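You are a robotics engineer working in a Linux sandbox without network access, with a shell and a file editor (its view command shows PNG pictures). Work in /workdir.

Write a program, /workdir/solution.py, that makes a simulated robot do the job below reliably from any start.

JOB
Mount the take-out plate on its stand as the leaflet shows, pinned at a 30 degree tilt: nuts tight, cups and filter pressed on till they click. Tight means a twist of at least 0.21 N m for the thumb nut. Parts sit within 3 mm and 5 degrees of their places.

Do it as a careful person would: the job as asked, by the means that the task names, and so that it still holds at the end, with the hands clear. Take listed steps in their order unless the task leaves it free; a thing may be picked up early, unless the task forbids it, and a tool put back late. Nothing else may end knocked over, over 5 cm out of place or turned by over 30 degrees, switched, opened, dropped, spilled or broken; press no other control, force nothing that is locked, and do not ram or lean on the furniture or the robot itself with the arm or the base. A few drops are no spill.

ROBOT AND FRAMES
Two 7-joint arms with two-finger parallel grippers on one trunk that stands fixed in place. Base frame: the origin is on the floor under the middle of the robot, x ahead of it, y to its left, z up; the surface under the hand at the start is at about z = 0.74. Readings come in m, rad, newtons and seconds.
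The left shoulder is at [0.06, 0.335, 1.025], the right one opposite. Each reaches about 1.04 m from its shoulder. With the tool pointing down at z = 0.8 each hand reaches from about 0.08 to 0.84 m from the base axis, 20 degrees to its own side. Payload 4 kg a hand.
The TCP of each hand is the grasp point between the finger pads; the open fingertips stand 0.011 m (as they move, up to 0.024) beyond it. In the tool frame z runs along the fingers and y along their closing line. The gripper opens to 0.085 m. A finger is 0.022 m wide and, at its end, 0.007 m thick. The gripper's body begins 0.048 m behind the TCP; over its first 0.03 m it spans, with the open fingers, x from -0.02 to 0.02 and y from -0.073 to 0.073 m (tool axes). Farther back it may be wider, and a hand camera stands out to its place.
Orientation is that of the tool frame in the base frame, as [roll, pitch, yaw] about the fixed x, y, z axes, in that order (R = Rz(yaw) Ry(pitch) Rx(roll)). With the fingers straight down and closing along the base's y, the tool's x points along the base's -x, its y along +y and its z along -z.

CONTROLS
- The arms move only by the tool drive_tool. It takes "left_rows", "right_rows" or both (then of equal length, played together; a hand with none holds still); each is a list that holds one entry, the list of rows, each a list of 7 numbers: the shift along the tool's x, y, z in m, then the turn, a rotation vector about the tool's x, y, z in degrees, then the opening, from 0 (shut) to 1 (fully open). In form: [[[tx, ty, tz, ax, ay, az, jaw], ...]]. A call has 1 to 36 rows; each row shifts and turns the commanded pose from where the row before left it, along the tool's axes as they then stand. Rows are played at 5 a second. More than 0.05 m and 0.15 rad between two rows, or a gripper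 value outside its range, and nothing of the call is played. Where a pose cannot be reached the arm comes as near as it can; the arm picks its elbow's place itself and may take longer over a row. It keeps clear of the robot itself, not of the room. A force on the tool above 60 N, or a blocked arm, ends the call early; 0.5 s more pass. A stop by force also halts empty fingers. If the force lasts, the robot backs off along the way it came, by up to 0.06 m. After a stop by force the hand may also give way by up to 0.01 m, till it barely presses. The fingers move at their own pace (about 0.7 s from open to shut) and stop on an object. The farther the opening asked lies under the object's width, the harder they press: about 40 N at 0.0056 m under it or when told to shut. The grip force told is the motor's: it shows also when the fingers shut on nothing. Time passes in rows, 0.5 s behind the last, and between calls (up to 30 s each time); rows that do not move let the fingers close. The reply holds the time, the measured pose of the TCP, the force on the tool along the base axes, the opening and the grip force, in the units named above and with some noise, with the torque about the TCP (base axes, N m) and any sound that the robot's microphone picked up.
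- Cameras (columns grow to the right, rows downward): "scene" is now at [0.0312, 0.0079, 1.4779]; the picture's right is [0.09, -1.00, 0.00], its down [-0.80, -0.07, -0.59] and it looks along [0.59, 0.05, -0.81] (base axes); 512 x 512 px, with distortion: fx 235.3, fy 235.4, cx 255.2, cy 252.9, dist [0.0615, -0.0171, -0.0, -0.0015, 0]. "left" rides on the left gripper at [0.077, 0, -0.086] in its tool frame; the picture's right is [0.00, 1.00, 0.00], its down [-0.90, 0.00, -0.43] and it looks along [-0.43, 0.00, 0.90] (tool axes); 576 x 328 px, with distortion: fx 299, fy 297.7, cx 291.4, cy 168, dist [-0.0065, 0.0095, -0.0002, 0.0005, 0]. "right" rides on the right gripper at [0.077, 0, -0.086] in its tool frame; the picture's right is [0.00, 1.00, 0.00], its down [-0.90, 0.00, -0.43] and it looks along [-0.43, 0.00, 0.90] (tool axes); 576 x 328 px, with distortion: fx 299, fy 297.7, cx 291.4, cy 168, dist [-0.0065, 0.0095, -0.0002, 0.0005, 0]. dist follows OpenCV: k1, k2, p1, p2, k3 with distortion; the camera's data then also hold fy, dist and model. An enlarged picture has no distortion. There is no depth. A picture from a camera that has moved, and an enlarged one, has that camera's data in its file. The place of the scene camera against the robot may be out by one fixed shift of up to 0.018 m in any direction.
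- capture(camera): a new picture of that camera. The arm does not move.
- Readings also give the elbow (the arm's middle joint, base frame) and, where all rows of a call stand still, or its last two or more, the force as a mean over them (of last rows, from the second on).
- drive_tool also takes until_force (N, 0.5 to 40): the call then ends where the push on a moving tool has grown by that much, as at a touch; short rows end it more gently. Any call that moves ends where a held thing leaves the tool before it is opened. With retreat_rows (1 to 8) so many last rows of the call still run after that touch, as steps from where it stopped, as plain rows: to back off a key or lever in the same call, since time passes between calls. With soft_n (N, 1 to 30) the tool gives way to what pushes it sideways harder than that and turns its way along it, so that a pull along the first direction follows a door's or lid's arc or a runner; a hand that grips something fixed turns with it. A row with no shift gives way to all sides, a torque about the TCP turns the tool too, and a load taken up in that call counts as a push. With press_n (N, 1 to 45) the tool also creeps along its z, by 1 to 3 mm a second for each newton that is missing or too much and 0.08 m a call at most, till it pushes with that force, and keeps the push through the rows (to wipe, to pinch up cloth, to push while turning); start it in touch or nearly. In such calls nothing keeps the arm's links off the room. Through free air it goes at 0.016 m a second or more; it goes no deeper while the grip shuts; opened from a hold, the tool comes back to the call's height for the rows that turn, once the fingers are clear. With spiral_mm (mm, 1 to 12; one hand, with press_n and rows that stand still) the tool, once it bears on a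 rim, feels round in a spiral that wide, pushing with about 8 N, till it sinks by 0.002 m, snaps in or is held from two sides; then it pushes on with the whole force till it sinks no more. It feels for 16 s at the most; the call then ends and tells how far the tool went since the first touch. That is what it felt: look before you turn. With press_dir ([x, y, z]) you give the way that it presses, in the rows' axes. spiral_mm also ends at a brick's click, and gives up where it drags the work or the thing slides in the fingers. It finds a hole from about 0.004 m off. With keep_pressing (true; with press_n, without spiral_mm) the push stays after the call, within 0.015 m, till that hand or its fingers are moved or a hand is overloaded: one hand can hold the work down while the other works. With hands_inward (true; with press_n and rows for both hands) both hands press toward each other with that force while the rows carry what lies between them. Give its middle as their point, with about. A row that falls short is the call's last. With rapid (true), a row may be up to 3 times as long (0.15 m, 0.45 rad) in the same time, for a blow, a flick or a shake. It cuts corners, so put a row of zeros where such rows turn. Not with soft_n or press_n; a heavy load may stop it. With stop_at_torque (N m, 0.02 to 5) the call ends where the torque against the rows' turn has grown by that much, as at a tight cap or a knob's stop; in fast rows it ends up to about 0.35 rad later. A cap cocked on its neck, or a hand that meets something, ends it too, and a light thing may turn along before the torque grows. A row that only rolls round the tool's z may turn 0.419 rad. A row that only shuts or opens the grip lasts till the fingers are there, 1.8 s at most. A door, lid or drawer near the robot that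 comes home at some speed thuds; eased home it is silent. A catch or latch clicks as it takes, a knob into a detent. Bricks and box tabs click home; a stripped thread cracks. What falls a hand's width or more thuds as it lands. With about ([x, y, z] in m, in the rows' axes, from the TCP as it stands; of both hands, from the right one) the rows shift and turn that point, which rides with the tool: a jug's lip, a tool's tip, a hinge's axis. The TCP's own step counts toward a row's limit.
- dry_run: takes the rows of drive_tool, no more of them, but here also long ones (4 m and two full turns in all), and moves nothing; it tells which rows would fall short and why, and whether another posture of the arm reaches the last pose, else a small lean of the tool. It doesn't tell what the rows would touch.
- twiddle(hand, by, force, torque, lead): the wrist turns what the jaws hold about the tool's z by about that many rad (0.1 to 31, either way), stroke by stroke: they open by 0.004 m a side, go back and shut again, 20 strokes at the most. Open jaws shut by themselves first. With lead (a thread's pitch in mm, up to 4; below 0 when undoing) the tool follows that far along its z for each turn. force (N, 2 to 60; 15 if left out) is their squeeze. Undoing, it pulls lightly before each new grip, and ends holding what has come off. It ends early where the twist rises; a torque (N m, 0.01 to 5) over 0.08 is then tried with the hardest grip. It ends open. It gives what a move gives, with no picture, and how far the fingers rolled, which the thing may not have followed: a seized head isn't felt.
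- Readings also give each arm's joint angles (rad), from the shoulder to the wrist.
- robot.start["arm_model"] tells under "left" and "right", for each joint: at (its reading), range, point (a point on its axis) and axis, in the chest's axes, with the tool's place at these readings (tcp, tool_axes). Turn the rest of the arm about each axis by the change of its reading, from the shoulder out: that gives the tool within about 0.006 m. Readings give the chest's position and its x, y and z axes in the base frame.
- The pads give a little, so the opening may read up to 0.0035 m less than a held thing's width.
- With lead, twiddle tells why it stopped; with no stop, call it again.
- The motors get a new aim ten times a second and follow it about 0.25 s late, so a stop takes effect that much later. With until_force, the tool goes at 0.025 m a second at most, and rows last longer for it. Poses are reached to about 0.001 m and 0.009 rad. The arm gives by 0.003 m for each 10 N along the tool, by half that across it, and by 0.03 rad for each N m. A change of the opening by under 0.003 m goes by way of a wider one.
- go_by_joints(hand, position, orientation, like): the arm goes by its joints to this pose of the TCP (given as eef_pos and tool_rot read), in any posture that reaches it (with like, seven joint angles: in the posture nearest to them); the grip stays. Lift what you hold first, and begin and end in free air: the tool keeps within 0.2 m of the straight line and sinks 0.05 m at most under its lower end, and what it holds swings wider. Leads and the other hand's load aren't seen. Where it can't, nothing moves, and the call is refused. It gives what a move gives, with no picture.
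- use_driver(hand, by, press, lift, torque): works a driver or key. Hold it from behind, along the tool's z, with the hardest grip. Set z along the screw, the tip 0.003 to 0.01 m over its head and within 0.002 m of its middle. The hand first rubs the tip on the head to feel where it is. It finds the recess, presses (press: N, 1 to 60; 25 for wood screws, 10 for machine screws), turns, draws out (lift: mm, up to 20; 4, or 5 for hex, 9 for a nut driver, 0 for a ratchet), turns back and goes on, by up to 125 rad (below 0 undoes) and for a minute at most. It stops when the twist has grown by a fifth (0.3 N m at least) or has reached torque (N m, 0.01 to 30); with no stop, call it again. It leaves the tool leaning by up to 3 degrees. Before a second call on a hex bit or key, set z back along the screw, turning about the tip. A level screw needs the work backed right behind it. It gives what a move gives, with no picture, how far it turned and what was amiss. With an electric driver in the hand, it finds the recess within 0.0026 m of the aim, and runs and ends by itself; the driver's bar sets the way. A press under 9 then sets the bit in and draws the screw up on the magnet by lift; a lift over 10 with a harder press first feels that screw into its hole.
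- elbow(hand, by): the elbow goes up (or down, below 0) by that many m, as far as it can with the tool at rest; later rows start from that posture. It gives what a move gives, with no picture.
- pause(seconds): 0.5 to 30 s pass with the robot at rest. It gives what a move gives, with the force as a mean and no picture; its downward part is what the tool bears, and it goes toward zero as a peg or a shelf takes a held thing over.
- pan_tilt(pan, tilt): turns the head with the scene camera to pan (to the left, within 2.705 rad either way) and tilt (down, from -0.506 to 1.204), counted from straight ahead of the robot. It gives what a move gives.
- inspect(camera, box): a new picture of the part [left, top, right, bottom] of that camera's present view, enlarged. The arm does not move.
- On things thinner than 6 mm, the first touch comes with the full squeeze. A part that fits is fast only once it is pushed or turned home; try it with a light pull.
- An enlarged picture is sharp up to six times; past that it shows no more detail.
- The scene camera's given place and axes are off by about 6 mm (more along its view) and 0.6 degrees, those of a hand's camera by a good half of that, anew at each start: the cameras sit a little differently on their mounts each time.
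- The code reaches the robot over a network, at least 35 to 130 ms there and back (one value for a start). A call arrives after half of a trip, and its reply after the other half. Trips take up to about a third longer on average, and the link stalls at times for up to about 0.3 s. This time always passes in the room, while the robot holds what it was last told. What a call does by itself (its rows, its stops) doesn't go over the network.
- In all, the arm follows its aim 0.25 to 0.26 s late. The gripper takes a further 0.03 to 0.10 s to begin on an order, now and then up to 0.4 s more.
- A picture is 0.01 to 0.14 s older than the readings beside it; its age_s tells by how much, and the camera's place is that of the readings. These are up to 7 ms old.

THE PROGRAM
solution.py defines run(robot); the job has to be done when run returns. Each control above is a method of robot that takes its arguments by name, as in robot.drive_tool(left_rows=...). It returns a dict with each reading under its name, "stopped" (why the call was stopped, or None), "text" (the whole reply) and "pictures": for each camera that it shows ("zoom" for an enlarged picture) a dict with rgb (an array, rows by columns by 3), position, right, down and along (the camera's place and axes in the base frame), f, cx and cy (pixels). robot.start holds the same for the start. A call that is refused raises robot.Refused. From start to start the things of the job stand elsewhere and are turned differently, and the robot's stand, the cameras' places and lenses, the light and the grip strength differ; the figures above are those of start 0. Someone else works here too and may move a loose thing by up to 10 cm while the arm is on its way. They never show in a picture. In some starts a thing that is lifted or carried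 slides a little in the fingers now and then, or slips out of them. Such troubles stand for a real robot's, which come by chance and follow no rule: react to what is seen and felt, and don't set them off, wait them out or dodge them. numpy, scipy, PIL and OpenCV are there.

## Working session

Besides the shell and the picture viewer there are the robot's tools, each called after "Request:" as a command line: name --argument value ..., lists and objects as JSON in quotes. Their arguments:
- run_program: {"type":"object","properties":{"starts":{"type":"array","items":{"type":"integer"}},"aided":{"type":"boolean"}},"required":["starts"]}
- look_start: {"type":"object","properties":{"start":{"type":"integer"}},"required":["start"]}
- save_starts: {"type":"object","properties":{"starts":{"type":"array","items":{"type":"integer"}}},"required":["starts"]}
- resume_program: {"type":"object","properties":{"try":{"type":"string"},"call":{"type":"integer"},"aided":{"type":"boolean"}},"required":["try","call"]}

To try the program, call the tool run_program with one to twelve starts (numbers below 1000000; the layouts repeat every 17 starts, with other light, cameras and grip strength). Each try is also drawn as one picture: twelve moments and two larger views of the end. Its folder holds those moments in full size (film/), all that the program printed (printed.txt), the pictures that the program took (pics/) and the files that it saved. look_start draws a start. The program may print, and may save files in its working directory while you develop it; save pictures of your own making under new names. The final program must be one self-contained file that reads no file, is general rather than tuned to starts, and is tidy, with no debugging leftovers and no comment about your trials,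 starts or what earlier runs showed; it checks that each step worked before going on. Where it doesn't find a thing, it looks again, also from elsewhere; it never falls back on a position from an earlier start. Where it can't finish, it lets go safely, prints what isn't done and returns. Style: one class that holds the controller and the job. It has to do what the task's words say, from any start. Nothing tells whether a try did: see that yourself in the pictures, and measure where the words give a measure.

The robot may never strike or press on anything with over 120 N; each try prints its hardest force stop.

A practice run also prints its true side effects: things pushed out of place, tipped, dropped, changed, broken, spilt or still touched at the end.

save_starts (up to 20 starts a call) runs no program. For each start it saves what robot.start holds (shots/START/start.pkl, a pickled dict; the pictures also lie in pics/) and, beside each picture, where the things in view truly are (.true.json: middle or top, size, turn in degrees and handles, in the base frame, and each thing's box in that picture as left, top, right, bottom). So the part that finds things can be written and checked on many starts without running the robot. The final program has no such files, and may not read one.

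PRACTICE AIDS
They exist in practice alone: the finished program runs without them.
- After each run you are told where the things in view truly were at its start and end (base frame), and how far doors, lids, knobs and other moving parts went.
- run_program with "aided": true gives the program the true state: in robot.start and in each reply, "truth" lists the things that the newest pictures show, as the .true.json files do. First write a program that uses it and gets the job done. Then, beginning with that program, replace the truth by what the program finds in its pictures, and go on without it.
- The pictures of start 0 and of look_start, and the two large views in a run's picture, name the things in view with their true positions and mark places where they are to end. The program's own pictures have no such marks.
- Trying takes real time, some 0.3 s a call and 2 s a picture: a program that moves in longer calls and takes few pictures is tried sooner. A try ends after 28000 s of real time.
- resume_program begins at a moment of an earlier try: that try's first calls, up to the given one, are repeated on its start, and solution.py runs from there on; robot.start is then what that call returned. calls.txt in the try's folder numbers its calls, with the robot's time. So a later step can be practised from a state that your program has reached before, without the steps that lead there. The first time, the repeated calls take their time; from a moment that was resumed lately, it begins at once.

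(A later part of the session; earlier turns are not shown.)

Request:
run_program --starts '[0,1,2,5,7,11]' --aided true

```text
start 0: the program ran to its end; ended at 1179 s after 420 calls; force stops 0; side effects: none; picture: runs/016_start0/film.png
truly, at the start (base frame, m): take-out plate middle [0.491, 0.375, 0.763], turned 102.0 degrees; locating dowel middle [0.438, -0.393, 0.757], turned 22.0 degrees; locating dowel middle [0.72, -0.21, 0.757], turned -126.0 degrees; index pin middle [0.507, -0.297, 0.75], turned 154.0 degrees; bellows cup middle [0.623, 0.387, 0.763], turned -90.0 degrees; bellows cup middle [0.734, 0.405, 0.75], turned 96.0 degrees; bellows cup middle [0.656, 0.307, 0.763], turned 101.0 degrees; bellows cup middle [0.808, 0.242, 0.753], turned 85.0 degrees; bellows cup middle [0.602, 0.225, 0.75], turned 9.0 degrees; bellows cup middle [0.693, 0.19, 0.753], turned 159.0 degrees; thumb nut middle [0.614, -0.265, 0.748], turned 172.0 degrees; thumb nut middle [0.726, -0.449, 0.748], turned -11.0 degrees; vacuum filter middle [0.541, -0.427, 0.754], turned -139.0 degrees; tilt cradle middle [0.6, 0.002, 0.833], turned to -0.0 degrees (shut 0.0, open 60.0); plate rest middle [0.504, 0.343, 0.746], turned -90.0 degrees
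truly, at the end (base frame, m): take-out plate middle [0.596, 0.001, 0.841], turned 90.0 degrees; locating dowel middle [0.598, -0.073, 0.837], turned 57.0 degrees; locating dowel middle [0.598, 0.073, 0.837], turned -82.0 degrees; index pin middle [0.552, -0.17, 0.807], turned 7.0 degrees; bellows cup middle [0.589, 0.104, 0.853], turned -179.0 degrees; bellows cup middle [0.619, 0.103, 0.871], turned -56.0 degrees; bellows cup middle [0.559, 0.104, 0.836], turned -7.0 degrees; bellows cup middle [0.619, -0.103, 0.871], turned -40.0 degrees; bellows cup middle [0.558, -0.102, 0.836], turned -71.0 degrees; bellows cup middle [0.588, -0.102, 0.853], turned 140.0 degrees; thumb nut middle [0.594, 0.042, 0.846], turned -126.0 degrees; thumb nut middle [0.594, -0.042, 0.846], turned 61.0 degrees; vacuum filter middle [0.588, 0.001, 0.854], turned -53.0 degrees
truly, parts that move: tilt cradle turns from 0 (shut) to 60 (open) degrees: -0 at the start, -0 to 30.2 on the way, 29.9 at the end
The plate is mounted.

start 1: the program ran to its end; ended at 1712 s after 638 calls; force stops 0; side effects: none; picture: runs/016_start1/film.png
truly, at the start (base frame, m): take-out plate middle [0.393, 0.389, 0.762], turned 91.0 degrees; locating dowel middle [0.678, -0.211, 0.757], turned -74.0 degrees; locating dowel middle [0.538, -0.253, 0.757], turned 62.0 degrees; index pin middle [0.435, -0.26, 0.75], turned -174.0 degrees; bellows cup middle [0.61, 0.477, 0.753], turned 99.0 degrees; bellows cup middle [0.673, 0.427, 0.753], turned 40.0 degrees; bellows cup middle [0.52, 0.375, 0.753], turned -139.0 degrees; bellows cup middle [0.689, 0.354, 0.753], turned 176.0 degrees; bellows cup middle [0.517, 0.284, 0.753], turned 125.0 degrees; bellows cup middle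 [0.635, 0.26, 0.763], turned -90.0 degrees; thumb nut middle [0.482, -0.392, 0.748], turned -78.0 degrees; thumb nut middle [0.597, -0.477, 0.748], turned 10.0 degrees; vacuum filter middle [0.447, -0.445, 0.754], turned -91.0 degrees; plate rest middle [0.435, 0.33, 0.746], turned -90.0 degrees; tilt cradle middle [0.55, 0.002, 0.833], turned to -0.0 degrees (shut 0.0, open 60.0); cup board middle [0.605, 0.32, 0.749], turned -90.0 degrees
truly, at the end (base frame, m): take-out plate middle [0.546, 0.0, 0.841], turned 90.0 degrees; locating dowel middle [0.548, -0.072, 0.837], turned 132.0 degrees; locating dowel middle [0.548, 0.073, 0.837], turned 133.0 degrees; index pin middle [0.502, -0.169, 0.807], turned 148.0 degrees; bellows cup middle [0.569, 0.103, 0.871], turned 114.0 degrees; bellows cup middle [0.539, -0.103, 0.853], turned 43.0 degrees; bellows cup middle [0.538, 0.103, 0.853], turned 127.0 degrees; bellows cup middle [0.508, -0.103, 0.836], turned -8.0 degrees; bellows cup middle [0.508, 0.103, 0.836], turned 24.0 degrees; bellows cup middle [0.569, -0.103, 0.871], turned 26.0 degrees; thumb nut middle [0.544, 0.042, 0.846], turned -8.0 degrees; thumb nut middle [0.544, -0.042, 0.846], turned 79.0 degrees; vacuum filter middle [0.538, 0.0, 0.854], turned 17.0 degrees
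truly, parts that move: tilt cradle turns from 0 (shut) to 60 (open) degrees: -0 at the start, -0 to 30.1 on the way, 29.9 at the end
The plate is mounted.

start 2: the program ran to its end; ended at 1186 s after 424 calls; force stops 0; side effects: none; picture: runs/016_start2/film.png
truly, at the start (base frame, m): take-out plate middle [0.607, -0.17, 0.763], turned -134.0 degrees; locating dowel middle [0.29, -0.888, 0.757], turned -179.0 degrees; index pin middle [0.319, -0.603, 0.75], turned 145.0 degrees; bellows cup middle [0.783, -0.13, 0.753], turned 14.0 degrees; bellows cup middle [0.797, -0.285, 0.763], turned 154.0 degrees; bellows cup middle [0.699, -0.428, 0.753], turned 52.0 degrees; bellows cup middle [0.823, -0.499, 0.753], turned 87.0 degrees; bellows cup middle [0.664, -0.454, 0.753], turned -15.0 degrees; bellows cup middle [0.726, -0.393, 0.763], turned 36.0 degrees; thumb nut middle [0.385, -0.743, 0.748], turned 145.0 degrees; vacuum filter middle [0.149, -0.603, 0.754], turned -122.0 degrees; tilt cradle middle [0.496, -0.494, 0.833], turned to -0.0 degrees (shut 0.0, open 60.0); plate rest middle [0.607, -0.17, 0.746], turned -134.0 degrees
truly, at the end (base frame, m): take-out plate middle [0.492, -0.492, 0.841], turned -135.0 degrees; locating dowel middle [0.442, -0.545, 0.837], turned -165.0 degrees; locating dowel middle [0.546, -0.442, 0.837], turned -26.0 degrees; index pin middle [0.341, -0.581, 0.807], turned 100.0 degrees; bellows cup middle [0.393, -0.538, 0.836], turned 117.0 degrees; bellows cup middle [0.436, -0.581, 0.871], turned -36.0 degrees; bellows cup middle [0.414, -0.559, 0.853], turned 142.0 degrees; bellows cup middle [0.56, -0.414, 0.853], turned -112.0 degrees; bellows cup middle [0.539, -0.392, 0.836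], turned -63.0 degrees; bellows cup middle [0.582, -0.435, 0.871], turned 77.0 degrees; thumb nut middle [0.52, -0.461, 0.846], turned -128.0 degrees; thumb nut middle [0.461, -0.52, 0.846], turned 56.0 degrees; vacuum filter middle [0.487, -0.486, 0.854], turned -48.0 degrees; dowel holder middle [0.29, -0.785, 0.752], turned -135.0 degrees
truly, parts that move: tilt cradle turns from 0 (shut) to 60 (open) degrees: -0 at the start, -0 to 30.2 on the way, 30 at the end
The plate is mounted.

start 5: the program ran to its end; ended at 1170 s after 403 calls; force stops 0; side effects: none; picture: runs/016_start5/film.png
truly, at the start (base frame, m): take-out plate middle [0.16, 0.605, 0.763], turned -21.0 degrees; locating dowel middle [0.477, 0.295, 0.757], turned 136.0 degrees; index pin middle [0.658, 0.286, 0.75], turned -91.0 degrees; bellows cup middle [0.256, 0.69, 0.753], turned 143.0 degrees; bellows cup middle [0.248, 0.858, 0.753], turned 30.0 degrees; bellows cup middle [0.308, 0.635, 0.753], turned -170.0 degrees; bellows cup middle [0.335, 0.738, 0.763], turned 92.0 degrees; bellows cup middle [0.361, 0.555, 0.753], turned -71.0 degrees; bellows cup middle [0.526, 0.711, 0.753], turned 172.0 degrees; thumb nut middle [0.693, 0.206, 0.748], turned 26.0 degrees; thumb nut middle [0.918, 0.232, 0.748], turned 151.0 degrees; vacuum filter middle [0.744, 0.098, 0.754], turned -161.0 degrees; plate rest middle [0.168, 0.623, 0.746], turned -35.0 degrees; cup board middle [0.343, 0.725, 0.749], turned -45.0 degrees
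truly, at the end (base frame, m): take-out plate middle [0.528, 0.456, 0.841], turned -45.0 degrees; locating dowel middle [0.478, 0.51, 0.837], turned -52.0 degrees; locating dowel middle [0.581, 0.406, 0.837], turned -132.0 degrees; index pin middle [0.616, 0.306, 0.807], turned -169.0 degrees; bellows cup middle [0.429, 0.503, 0.836], turned 56.0 degrees; bellows cup middle [0.617, 0.4, 0.871], turned -76.0 degrees; bellows cup middle [0.45, 0.524, 0.854], turned 155.0 degrees; bellows cup middle [0.471, 0.545, 0.871], turned 134.0 degrees; bellows cup middle [0.595, 0.378, 0.853], turned -96.0 degrees; bellows cup middle [0.574, 0.357, 0.836], turned 116.0 degrees; thumb nut middle [0.496, 0.485, 0.846], turned -48.0 degrees; thumb nut middle [0.556, 0.426, 0.846], turned 147.0 degrees; vacuum filter middle [0.523, 0.451, 0.854], turned 98.0 degrees; plate rest middle [0.168, 0.622, 0.746], turned -35.0 degrees; cup board middle [0.343, 0.725, 0.749], turned -45.0 degrees
truly, parts that move: tilt cradle turns from 0 (shut) to 60 (open) degrees: -0 at the start, -0 to 30.2 on the way, 30 at the end
The plate is mounted.

start 7: the program ran to its end; ended at 1152 s after 413 calls; force stops 0; side effects: none; picture: runs/016_start7/film.png
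truly, at the start (base frame, m): take-out plate middle [0.475, 0.448, 0.763], turned -98.0 degrees; locating dowel middle [0.618, -0.146, 0.757], turned 175.0 degrees; locating dowel middle [0.806, -0.238, 0.757], turned 119.0 degrees; index pin middle [0.464, -0.097, 0.75], turned -160.0 degrees; bellows cup middle [0.634, 0.565, 0.753], turned -130.0 degrees; bellows cup middle [0.839, 0.464, 0.753], turned -60.0 degrees; bellows cup middle [0.592, 0.402, 0.763], turned 152.0 degrees; bellows cup middle [0.758, 0.439, 0.75], turned 73.0 degrees; bellows cup middle [0.629, 0.364, 0.763], turned 43.0 degrees; bellows cup middle [0.744, 0.348, 0.753], turned -56.0 degrees; thumb nut middle [0.558, -0.097, 0.748], turned 144.0 degrees; thumb nut middle [0.574, -0.241, 0.748], turned -3.0 degrees; vacuum filter middle [0.573, -0.312, 0.754], turned 4.0 degrees; plate rest middle [0.475, 0.448, 0.746], turned -98.0 degrees; cup board middle [0.638, 0.393, 0.749], turned -83.0 degrees; tilt cradle middle [0.6, 0.102, 0.833], turned to -0.0 degrees (shut 0.0, open 60.0)
truly, at the end (base frame, m): take-out plate middle [0.596, 0.099, 0.841], turned -90.0 degrees; locating dowel middle [0.598, 0.173, 0.837], turned -121.0 degrees; locating dowel middle [0.598, 0.027, 0.837], turned -176.0 degrees; index pin middle [0.552, -0.069, 0.807], turned 6.0 degrees; bellows cup middle [0.619, -0.004, 0.871], turned 136.0 degrees; bellows cup middle [0.559, -0.004, 0.836], turned 104.0 degrees; bellows cup middle [0.558, 0.202, 0.836], turned 52.0 degrees; bellows cup middle [0.619, 0.202, 0.871], turned 27.0 degrees; bellows cup middle [0.588, 0.203, 0.853], turned -12.0 degrees; bellows cup middle [0.589, -0.004, 0.853], turned -129.0 degrees; thumb nut middle [0.594, 0.058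, 0.846], turned -153.0 degrees; thumb nut middle [0.594, 0.142, 0.846], turned 42.0 degrees; vacuum filter middle [0.588, 0.099, 0.854], turned 81.0 degrees
truly, parts that move: tilt cradle turns from 0 (shut) to 60 (open) degrees: -0 at the start, -0 to 30.3 on the way, 30 at the end
The plate is mounted.

start 11: the program ran to its end; ended at 1482 s after 537 calls; force stops 0; side effects: none; picture: runs/016_start11/film.png
truly, at the start (base frame, m): take-out plate middle [0.495, 0.302, 0.763], turned -83.0 degrees; locating dowel middle [0.458, -0.087, 0.757], turned 164.0 degrees; locating dowel middle [0.583, -0.413, 0.757], turned 42.0 degrees; index pin middle [0.457, -0.185, 0.75], turned 148.0 degrees; bellows cup middle [0.577, 0.491, 0.753], turned -74.0 degrees; bellows cup middle [0.639, 0.466, 0.753], turned -41.0 degrees; bellows cup middle [0.555, 0.329, 0.753], turned 19.0 degrees; bellows cup middle [0.78, 0.326, 0.75], turned 59.0 degrees; bellows cup middle [0.633, 0.27, 0.763], turned -139.0 degrees; bellows cup middle [0.727, 0.159, 0.753], turned -4.0 degrees; thumb nut middle [0.535, -0.284, 0.748], turned -52.0 degrees; thumb nut middle [0.756, -0.41, 0.748], turned 40.0 degrees; vacuum filter middle [0.438, -0.313, 0.754], turned 79.0 degrees; tilt cradle middle [0.6, 0.002, 0.833], turned to -0.0 degrees (shut 0.0, open 60.0); plate rest middle [0.484, 0.325, 0.746], turned -72.0 degrees; cup board middle [0.655, 0.32, 0.749], turned -90.0 degrees
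truly, at the end (base frame, m): take-out plate middle [0.596, -0.001, 0.841], turned -90.0 degrees; locating dowel middle [0.598, 0.073, 0.837], turned -147.0 degrees; locating dowel middle [0.598, -0.073, 0.837], turned -143.0 degrees; index pin middle [0.552, -0.174, 0.807], turned 4.0 degrees; bellows cup middle [0.589, -0.104, 0.853], turned -76.0 degrees; bellows cup middle [0.558, -0.104, 0.836], turned -111.0 degrees; bellows cup middle [0.589, 0.102, 0.853], turned 96.0 degrees; bellows cup middle [0.619, -0.104, 0.871], turned 110.0 degrees; bellows cup middle [0.558, 0.102, 0.836], turned 125.0 degrees; bellows cup middle [0.619, 0.102, 0.871], turned -95.0 degrees; thumb nut middle [0.594, 0.042, 0.846], turned 1.0 degrees; thumb nut middle [0.594, -0.042, 0.846], turned 110.0 degrees; vacuum filter middle [0.588, -0.001, 0.854], turned 150.0 degrees
truly, parts that move: tilt cradle turns from 0 (shut) to 60 (open) degrees: -0 at the start, -0 to 30.1 on the way, 30 at the end
The plate is mounted.
```

```bash
cd /workdir && ls && cat mk.sh lg.sh && wc -l src/*.py && ls -d */ | head -50
```

```text
ba.py
dev.py
devlib.py
e1.py
e2.py
e3.py
e4.py
e5.py
e6.py
e7.py
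ed.py
f1.txt
f2.txt
fake.py
fit_parts.py
fit_stand.py
fit_stand2.py
fk.sh
gather.py
gv.py
lab.py
leaflets.pkl
lg.sh
mk.sh
mont.py
mounts.pkl
mounts_ref.pkl
parts_look.pkl
parts_zoom.pkl
pics
rec.py
runs
sh.py
shots
solution.py
src
src_v1
standpar.pkl
start0
t_cal.py
t_cal2.py
t_col.py
t_kin.py
t_leaf.py
t_leaf2.py
t_mod.py
t_ov.py
t_part.py
t_part2.py
t_plan.py
t_prof.py
t_show.py
t_tone.py
t_x.py
tri.py
truths.py
v
#!/bin/bash
# mk.sh dev [STOP] [RESUME] | final
cd /workdir
if [ "$1" = dev ]; then (cat src/*.py dev.py; echo "STOP=${2:-99}"; echo "RESUME='$3'"; echo "$4") > solution.py
else cat src/*.py | grep -v "self.note(" | python -c "
import sys;print(sys.stdin.read().replace('\n    def note(self, *a, **k):\n        pass\n',''),end='')" > solution.py; fi
python -c "import solution" && wc -l solution.py
#!/bin/bash
# lg.sh run from to [all]
f=$(ls -d /workdir/runs/*$1 | tail -1)/log.txt
awk -v a=$2 -v b=$3 '{n=substr($1,2)+0} n>=a && n<=b' $f | if [ -z "$4" ]; then grep -v "s   \. "; else cat; fi | sed -e "s/.\(left\|right\) joints allow[^]]*].//" -e "s/.stops so far: [0-9]*.//" -e 's/the force on the tool changed.*/FORCE/' -e 's/; the commanded pose.*//' -e 's/  */ /g' -e 's/\[ /[/g' -e 's/ \]/]/g' -e 's/np.float64//g' -e 's/ (\(left\|right\) hand)//' | cut -c1-190
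  135 src/a_geometry.py
  113 src/b_robot.py
  101 src/c_things.py
  445 src/d_vision.py
  241 src/e_motion.py
  182 src/f_looking.py
  200 src/g_handling.py
  104 src/h_job.py
 1521 total
pics/
runs/
shots/
src/
src_v1/
start0/
v/
```

```bash
cd /workdir && cat src/a_geometry.py src/b_robot.py src/c_things.py
```

```text
"""Mounts the take-out plate on its stand, pinned at 30 degrees, in the leaflet's order.

Lengths are in mm, angles in degrees (joint angles in rad), poses are 4 x 4 matrices.
The stand's frame lies on the table under the pivot: x away from the robot, y to its left.
A part's frame lies at the end that goes in first, with z along the part.
"""
import contextlib
import heapq
import itertools
import re
from functools import partial
from types import SimpleNamespace

import cv2
import numpy as np
from numpy.linalg import inv, norm
from scipy.spatial.transform import Rotation

X, Y, Z = 0, 1, 2
HANDS = ("left", "right")
UP = np.array([0.0, 0.0, 1.0])


# ---------------------------------------------------------------- poses and solids

def unit(v):
    return v / np.maximum(norm(v, axis=-1, keepdims=True), 1e-9)


def shift(x=0.0, y=0.0, z=0.0):
    offset = np.stack(np.broadcast_arrays(x, y, z), -1)
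    pose = np.tile(np.eye(4), offset.shape[:-1] + (1, 1))
    pose[..., :3, 3] = offset
    return pose


def turn(axis, degrees):
    angle = np.radians(degrees)
    pose = np.tile(np.eye(4), np.shape(angle) + (1, 1))
    i, j = (axis + 1) % 3, (axis + 2) % 3
    pose[..., i, i] = pose[..., j, j] = np.cos(angle)
    pose[..., j, i], pose[..., i, j] = np.sin(angle), -np.sin(angle)
    return pose


def placed(position, rotation):
    pose = shift(*position)
    pose[:3, :3] = rotation.as_matrix()
    return pose


def pointing(position, axis):
    """A pose with its z along the axis and its y level."""
    axis = unit(np.asarray(axis, float))
    azimuth, slope = np.degrees([np.arctan2(axis[Y], axis[X]), np.arccos(np.clip(axis[Z], -1, 1))])
    return shift(*position) @ turn(Z, azimuth) @ turn(Y, slope)


def from_step(step):
    """The pose for a shift and a rotation vector in rad."""
    return placed(step[:3], Rotation.from_rotvec(step[3:]))


def to_step(pose):
    return np.r_[pose[:3, 3], Rotation.from_matrix(pose[:3, :3]).as_rotvec()]


def apart(a, b):
    """How far two poses differ, with a degree counted as half a mm."""
    return norm(to_step(inv(a) @ b) * (1, 1, 1, 29, 29, 29))


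def spaced(poses, stride, angle):
    """Poses along a path, at most a stride and an angle in rad apart, without its first one."""
    steps = np.array([to_step(inv(a) @ b) for a, b in zip(poses, poses[1:])])
    ends = np.cumsum(np.r_[0, np.maximum(norm(steps[:, :3], axis=1) / stride, norm(steps[:, 3:], axis=1) / angle)])
    stops = np.interp(np.linspace(0, ends[-1], int(ends[-1]) + 2)[1:-1], ends, range(len(poses)))
    return [poses[int(k)] @ from_step(steps[int(k)] * (k % 1)) for k in stops] + [poses[-1]]


def carry(pose, points):
    """Points (n x 3, or one) of a pose's frame, in the frame that the pose is given in."""
    points = np.asarray(points, float)
    moved = np.atleast_2d(points) @ np.swapaxes(pose[..., :3, :3], -1, -2) + pose[..., None, :3, 3]
    return moved[..., 0, :] if points.ndim == 1 else moved


def angle_between(a, b):
    return np.degrees(np.arccos(np.clip((unit(a) * unit(b)).sum(-1), -1, 1)))


def grid(*values):
    """All combinations of the values, one column for each."""
    return np.array(list(itertools.product(*values)), float)


def block(pose, low, high, rounding=0.0):
    """A box whose upright edges are rounded."""
    low, high = np.array(low, float), np.array(high, float)
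    return SimpleNamespace(pose=pose @ shift(*(low + high) / 2), half=abs(high - low) / 2, rounding=rounding)


def drum(pose, radius, bottom, top):
    return block(pose, (-radius, -radius, bottom), (radius, radius, top), radius)


def distance(points, solids):
    """How far each point is from the nearest solid; below zero inside."""
    flat = points.reshape(-1, 3).astype(np.float32)
    least = np.full(len(flat), 1e4, np.float32)
    for solid in solids:
        pose, (a, b, c) = solid.pose.astype(np.float32), solid.half.astype(np.float32)
        x, y, z = abs(pose[:3, :3].T @ (flat - pose[:3, 3]).T)
        side = outside(x - a + solid.rounding, y - b + solid.rounding) - solid.rounding
        least = np.minimum(least, outside(side, z - c))
    return least.reshape(points.shape[:-1])


def outside(a, b):
    return np.sqrt(np.maximum(a, 0) ** 2 + np.maximum(b, 0) ** 2) + np.minimum(np.maximum(a, b), 0)


def hidden(points, eyes, solids):
    """Whether a solid, taken as a box, lies between each point and its eye."""
    covered = np.zeros(np.broadcast_shapes(np.shape(points), np.shape(eyes))[:-1], bool)
    for solid in solids:
        start = carry(inv(solid.pose), points)
        ray = carry(inv(solid.pose), eyes) - start + 1e-9
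        half = solid.half - 1
        first, second = (-half - start) / ray, (half - start) / ray
        enters, leaves = np.minimum(first, second).max(-1), np.maximum(first, second).min(-1)
        covered |= (enters < leaves) & (leaves > 0) & (enters < 1)
    return covered


# ---------------------------------------------------------------- the robot's body

FULL_GAP = 85.0
CAMERA_MOUNT = shift(77, 0, -86) @ turn(Z, 90) @ turn(X, -25.5)
HEAD_POLE = drum(np.eye(4), 70, 0, 1600)
SWIVELS = np.radians(np.arange(-75, 76, 15))


def fingertip(gap):
    """How far the fingertips stand beyond the TCP."""
    return np.sqrt(57.5 ** 2 - (gap / 2 - 5.5) ** 2) - 33


def hand_balls(gap):
    """Balls (x, y, z, radius) that cover the fingers, the gripper, its camera and the wrist."""
    half, tip = gap / 2, fingertip(gap)
    finger = [(x, half + y, tip, 0) for x in (-11, 0, 11) for y in (0, 7)]
    finger += [(x, half + y, tip - z, 3.5) for x in (-8, 0, 8) for y, z in ((3.5, 4), (11, 8))]
    finger += [(x, half + 7.5, tip - z, 7) for x in (-5, 5) for z in (14, 22, 30, 39)]
    finger += [(x, half + 13, tip - 52, 14) for x in (-5, 5)]
    finger += list(np.linspace((0, half + 13, tip - 52, 16), (0, 44 + half / 5, -75, 22), 4)[1:])
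    finger += [(0, 20, -72, 24), (58, 26, -155, 28)]
    body = [(0, 0, -110, 44), (0, 0, -145, 46), (79, 0, -99, 27), (50, 0, -115, 20), (-38, 0, -102, 25),
            (0, 0, -190, 50), (0, 0, -245, 52), (0, 0, -310, 70)]
    return np.vstack([finger, np.array(finger) * (1, -1, 1, 1), body])


def finger_solids(tool, gap):
    """The fingers as their own hand's camera sees them."""
    half, tip = gap / 2, fingertip(gap)
    boxes = [((-11.7, half - 0.5, tip - 45), (11.7, half + 8, tip + 0.7)), ((-12, half, tip - 45), (9, half + 14, tip - 6)),
             ((-15, half, -60), (15, half + 30, tip - 39)), ((-20, 0, -70), (20, 75, tip - 55))]
    return [block(tool @ turn(Z, side), *box) for side in (0, 180) for box in boxes]


def make_arm(model, chest, tool):
    """An arm's chain of joints from the robot's own account of it."""
    points = carry(chest, 1000 * np.array(model["point"]))
    axes = unit(np.array(model["axis"]) @ chest[:3, :3].T)
    joints = [np.eye(4)] + [pointing(p, a) for p, a in zip(points, axes)] + [tool]
    spans = (np.diff([points[0], points[1], points[3], points[5], tool[:3, 3]], axis=0) * axes[::2]).sum(1)
    signs = np.ones(7)
    signs[::2] = np.sign(spans)
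    chain = np.eye(4)
    for k, angle in enumerate(np.degrees(signs * model["at"])):
        chain = chain @ turn(Y if k % 2 else Z, angle)
    rest = inv(chain) @ tool
    return SimpleNamespace(links=[inv(a) @ b for a, b in zip(joints, joints[1:])], at=np.array(model["at"]),
                           limits=np.array(model["range"]).T, shoulder=points[0] + spans[0] * axes[0],
                           lengths=abs(spans[1:]), signs=signs, roll=np.arctan2(rest[Y, X], rest[X, X]))


def joint_frames(arm, angles):
    """The poses of the seven joints and, last, of the tool."""
    frames = [np.eye(4)]
    for k in range(7):
        frames.append(frames[-1] @ arm.links[k] @ turn(Z, np.degrees(angles[..., k] - arm.at[k])))
    return np.stack(frames[1:] + [frames[-1] @ arm.links[7]])


def solve_joints(arm, pose, angles):
    """Joint angles near the given ones that bring the tool as near as they can to the pose."""
    for _ in range(15):
        frames = joint_frames(arm, angles)
        local = inv(frames[7]) @ frames[:7]
        jacobian = np.hstack([np.cross(local[:, :3, 3], local[:, :3, Z]), 300 * local[:, :3, Z]]).T
        miss = to_step(inv(frames[7]) @ pose) * (1, 1, 1, 300, 300, 300)
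        step = jacobian.T @ np.linalg.solve(jacobian @ jacobian.T + 200 * np.eye(6), miss)
        angles = np.clip(angles + step / max(1, 4 * abs(step).max()), arm.limits[0] + 0.1, arm.limits[1] - 0.1)
    return angles


def postures(arm, poses, near, tie):
    """For each tool pose the easiest posture, tied so strongly to a near one, and its cost, infinite out of reach."""
    upper, fore, hand = arm.lengths
    wrist = carry(poses, (0, 0, -hand)) - arm.shoulder
    span = norm(wrist, axis=1, keepdims=True)
    along = np.minimum((upper ** 2 + span ** 2 - fore ** 2) / (2 * span), upper)
    side = unit(np.cross(wrist, UP))
    bend = np.cos(SWIVELS)[:, None, None] * np.cross(side, unit(wrist)) + np.sin(SWIVELS)[:, None, None] * side
    elbow = along * unit(wrist) + np.sqrt(upper ** 2 - along ** 2) * bend
    chain, angles = np.eye(4), []
    for link in (unit(elbow), unit(wrist - elbow), poses[:, :3, Z], poses[:, :3, X]):
        x, y, z = np.moveaxis((link[..., None, :] @ chain[..., :3, :3])[..., 0, :], -1, 0)
        angles += [np.arctan2(y, x), np.arccos(np.clip(z, -1, 1))]
        chain = chain @ turn(Z, np.degrees(angles[-2])) @ turn(Y, np.degrees(angles[-1]))
    angles = np.stack(angles[:6] + [angles[6] - arm.roll], -1)
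    for k in (1, 5):
        flipped = angles.copy()
        flipped[..., k] *= -1
        flipped[..., [k - 1, k + 1]] += np.pi
        angles = np.concatenate([angles, flipped])
    angles = (angles * arm.signs + np.pi) % (2 * np.pi) - np.pi
    room = np.minimum(angles - arm.limits[0], arm.limits[1] - angles)
    cost = (6 * (np.maximum(0.55 - room, 0) ** 2).sum(-1) + 0.6 * np.tile(SWIVELS, 4)[:, None] ** 2
            + 3 * np.maximum(0.4 - abs(angles[..., 5]), 0) + 0.08 * (angles[..., [2, 4]] ** 2).sum(-1)
            + tie * norm((angles - near) * (1, 1, 1, 1, 1, 1, 0.5), axis=-1))
    cost[(room.min(-1) < 0.15) | (abs(angles[..., [2, 4]]).max(-1) > 2)] = np.inf
    best, each = cost.argmin(0), np.arange(len(poses))
    return angles[best, each], cost[best, each]


def clearance(poses, balls, solids):
    """How far from the solids each ball is that rides with each pose."""
    return distance(carry(poses, balls[:, :3]), solids) - balls[:, 3]


def link_points(frames):
    """Points along the upper arm and the forearm."""
    shoulder, elbow, wrist = frames[[1, 3, 5]][..., :3, 3]
    return np.concatenate([np.linspace(shoulder, elbow, 6), np.linspace(elbow, wrist, 5)[1:]])


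# ---------------------------------------------------------------- the things of the job

TABLE = 740.0
SUPPORTS = TABLE + np.array([0, 10])
TILT = 30.0
PIVOT = shift(z=95)
GREEN_BOXES = [((-80, -170, 0), (60, 170, 12)), ((-75, -156, 12), (35, -140, 115)), ((-35, 140, 12), (35, 156, 115))]
CRADLE_BOXES = [((-26, -138, -14), (26, 138, 0)), ((-68, -168, -8), (14, -158, 16)),
                ((-20, 126, 0), (20, 138, 18)), ((-20, -138, 0), (20, -126, 18))]
BOLTS = shift(*grid((-62, 42), (-110, 110), (12,)).T)
LEVER = shift(0, 165, -4) @ turn(Y, 18)
KNOB, KNOB_WIDTH = ((80, 6), (87, 11.5), (111, 11.5), (118, 7.5)), 24.0
THREAD, PITCH, TIGHT = 8.0, 1.25, 0.3
LEAFLET_LEAN = turn(Y, 28)


def cradle_on(stand, tilt):
    """The middle of the cradle's top face."""
    return stand @ PIVOT @ turn(Y, -tilt) @ shift(z=-4)


def stand_solids(stand, tilt):
    """The stand with its cradle and studs; the lever comes last."""
    cradle = cradle_on(stand, tilt)
    return ([block(stand, *box) for box in GREEN_BOXES] + [block(cradle, *box) for box in CRADLE_BOXES]
            + [drum(cradle @ shift(y=y), 4, 0, 21) for y in (-42, 42)]
            + [drum(stand @ bolt, 5, 0, 5) for bolt in BOLTS]
            + [drum(cradle @ LEVER, 12.5, -12, 119)])


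def round_kind(name, colour, profile, grip, width, mark, leans, bores=(), credible=0.55):
    """A round part by its (height, radius) profile.

    It is gripped between two heights, with the tool leaning from its axis by one of the leans when it is fitted.
    Its colour shows most at the height of its mark. A fit to pictures counts from the credible score on.
    """
    return SimpleNamespace(name=name, colour=colour, profile=profile, grip=grip, width=width, mark=mark, leans=leans,
                           bores=dict(bores), credible=credible, length=profile[-1][0], radius=max(r for _, r in profile))


PIN = round_kind("index pin", "red", ((0, 3), (2, 4), (25, 4), (25, 10.5), (51.5, 10.5), (53, 9)),
                 grip=(25, 53), width=20, mark=39, leans=(75, 90, 60, 45))
NUT = round_kind("thumb nut", "brass", ((0, 8), (5, 8), (5, 13.4), (16.4, 13.2)),
                 grip=(5, 16.4), width=28, mark=10, leans=(0,), bores={16.4: 4.2})
DOWEL = round_kind("dowel", "grey", ((0, 3), (2, 4), (18, 4), (18, 7), (34, 7)),
                   grip=(18, 34), width=14, mark=32, leans=(0, 15, 30, 45, 60), credible=0.45)
FILTER = round_kind("filter", "blue", ((0, 11), (26, 11), (28, 9)),
                    grip=(2, 26), width=22, mark=14, leans=(0, 15, 30, 45, 60), bores={0: 4})
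CUP = round_kind("cup", "black", ((0, 8), (9.3, 8), (12.5, 10.4), (16, 7.8), (19.5, 10.4), (21.9, 8.1), (27, 11.1)),
                 grip=(10, 27), width=20, mark=14, leans=(0, 15, 30, 45, 60))
PLATE = SimpleNamespace(name="plate", colour="grey", width=54, mark=8, leans=(0,), credible=0.6, length=8, radius=130)
PLATE_RIM = np.array([(27, -58), (27, 58), (50, 86), (50, 119), (-50, 119), (-50, 86),
                      (-27, 58), (-27, -58), (-50, -86), (-50, -119), (50, -119), (50, -86)], float)
NIPPLES = np.vstack([(0, 0, 12), grid((-35, 0, 35), (-103, 103), (12,))])
PLATE_BALLS = np.vstack([grid((-45, 0, 45), (-114, -88, 88, 114), (4,), (7,)), grid((-23, 23), (-55, 0, 55), (4,), (5,))])


def make_seat(kind, pose, stroke, name):
    """A part's place on the cradle; the part can first touch it a stroke away."""
    return SimpleNamespace(name=name, kind=kind, pose=pose, stroke=stroke)


SIDES = (("left", 1), ("right", -1))
SEATS = ([make_seat(PIN, shift(-55, -143, 4) @ turn(X, 90), 25, "index pin"), make_seat(PLATE, np.eye(4), 21, "plate")]
         + [make_seat(NUT, shift(0, 42 * y, 8), 13, f"{side} thumb nut") for side, y in SIDES]
         + [make_seat(DOWEL, shift(0, 73 * y, -10), 18, f"{side} dowel") for side, y in SIDES]
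         + [make_seat(FILTER, shift(0, 0, 12), 10, "filter")]
         + [make_seat(CUP, shift(x, 103 * y, 12), 10, f"{row} {side} cup")
            for side, y in SIDES for row, x in (("middle", 0), ("front", -35), ("rear", 35))])
KINDS = (PIN, PLATE, NUT, DOWEL, FILTER, CUP)


def part_solids(kind, pose):
    if kind is PLATE:
        ends = [block(pose @ turn(Z, end), (-half, start, 0), (half, 119, 8))
                for end in (0, 180) for half, start in ((27, 0), (39, 64), (50, 78))]
        return ends + [drum(pose @ shift(*p), r, -4, top) for p in NIPPLES for r, top in ((8, 0), (4, 10))]
    return [drum(pose, kind.profile[1][1], 0, kind.length), drum(pose, kind.radius, kind.grip[0], kind.length)]


def part_balls(kind, pose):
    balls = PLATE_BALLS if kind is PLATE else np.array([(0, 0, z, r) for z, r in kind.profile])
    return np.c_[carry(pose, balls[:, :3]), balls[:, 3]]


def holds(kind, leans):
    """Ways to hold a part: the tool's poses in its frame, how far they lean from its axis, and their costs."""
    tip = fingertip(kind.width)
    if kind is PLATE:
        poses = shift(z=tip + np.array([0, 2.5])) @ turn(Z, 90) @ turn(Y, 180)
        return SimpleNamespace(poses=poses, leans=np.zeros(2), costs=np.array([0, 4]))
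    lean, bite, aside = grid(np.unique(np.outer(leans, (-1, 1))), range(-4, 9, 2), range(-9, 10, 3)).T
    poses = shift(z=np.mean(kind.grip)) @ turn(Y, 180 - lean) @ shift(aside, 0, bite - tip)
    x, _, z = np.moveaxis(carry(inv(poses), np.linspace(*kind.grip, 20)[:, None] * UP), -1, 0)
    clasped = np.clip(np.minimum(11 - abs(x), tip - z) / 6, 0, 1).mean(1) * np.ptp(kind.grip)
    costs = np.maximum(min(np.ptp(kind.grip), 18) - 3 - clasped, 0) / 3 + 1.5 * np.maximum(6 - clasped, 0)
    costs += abs(aside) / 9 + abs(abs(lean) - kind.leans[0]) / 20
    keep = (clasped > 3) & ((lean != 0) | (aside == 0))
    return SimpleNamespace(poses=poses[keep], leans=lean[keep], costs=costs[keep])
```

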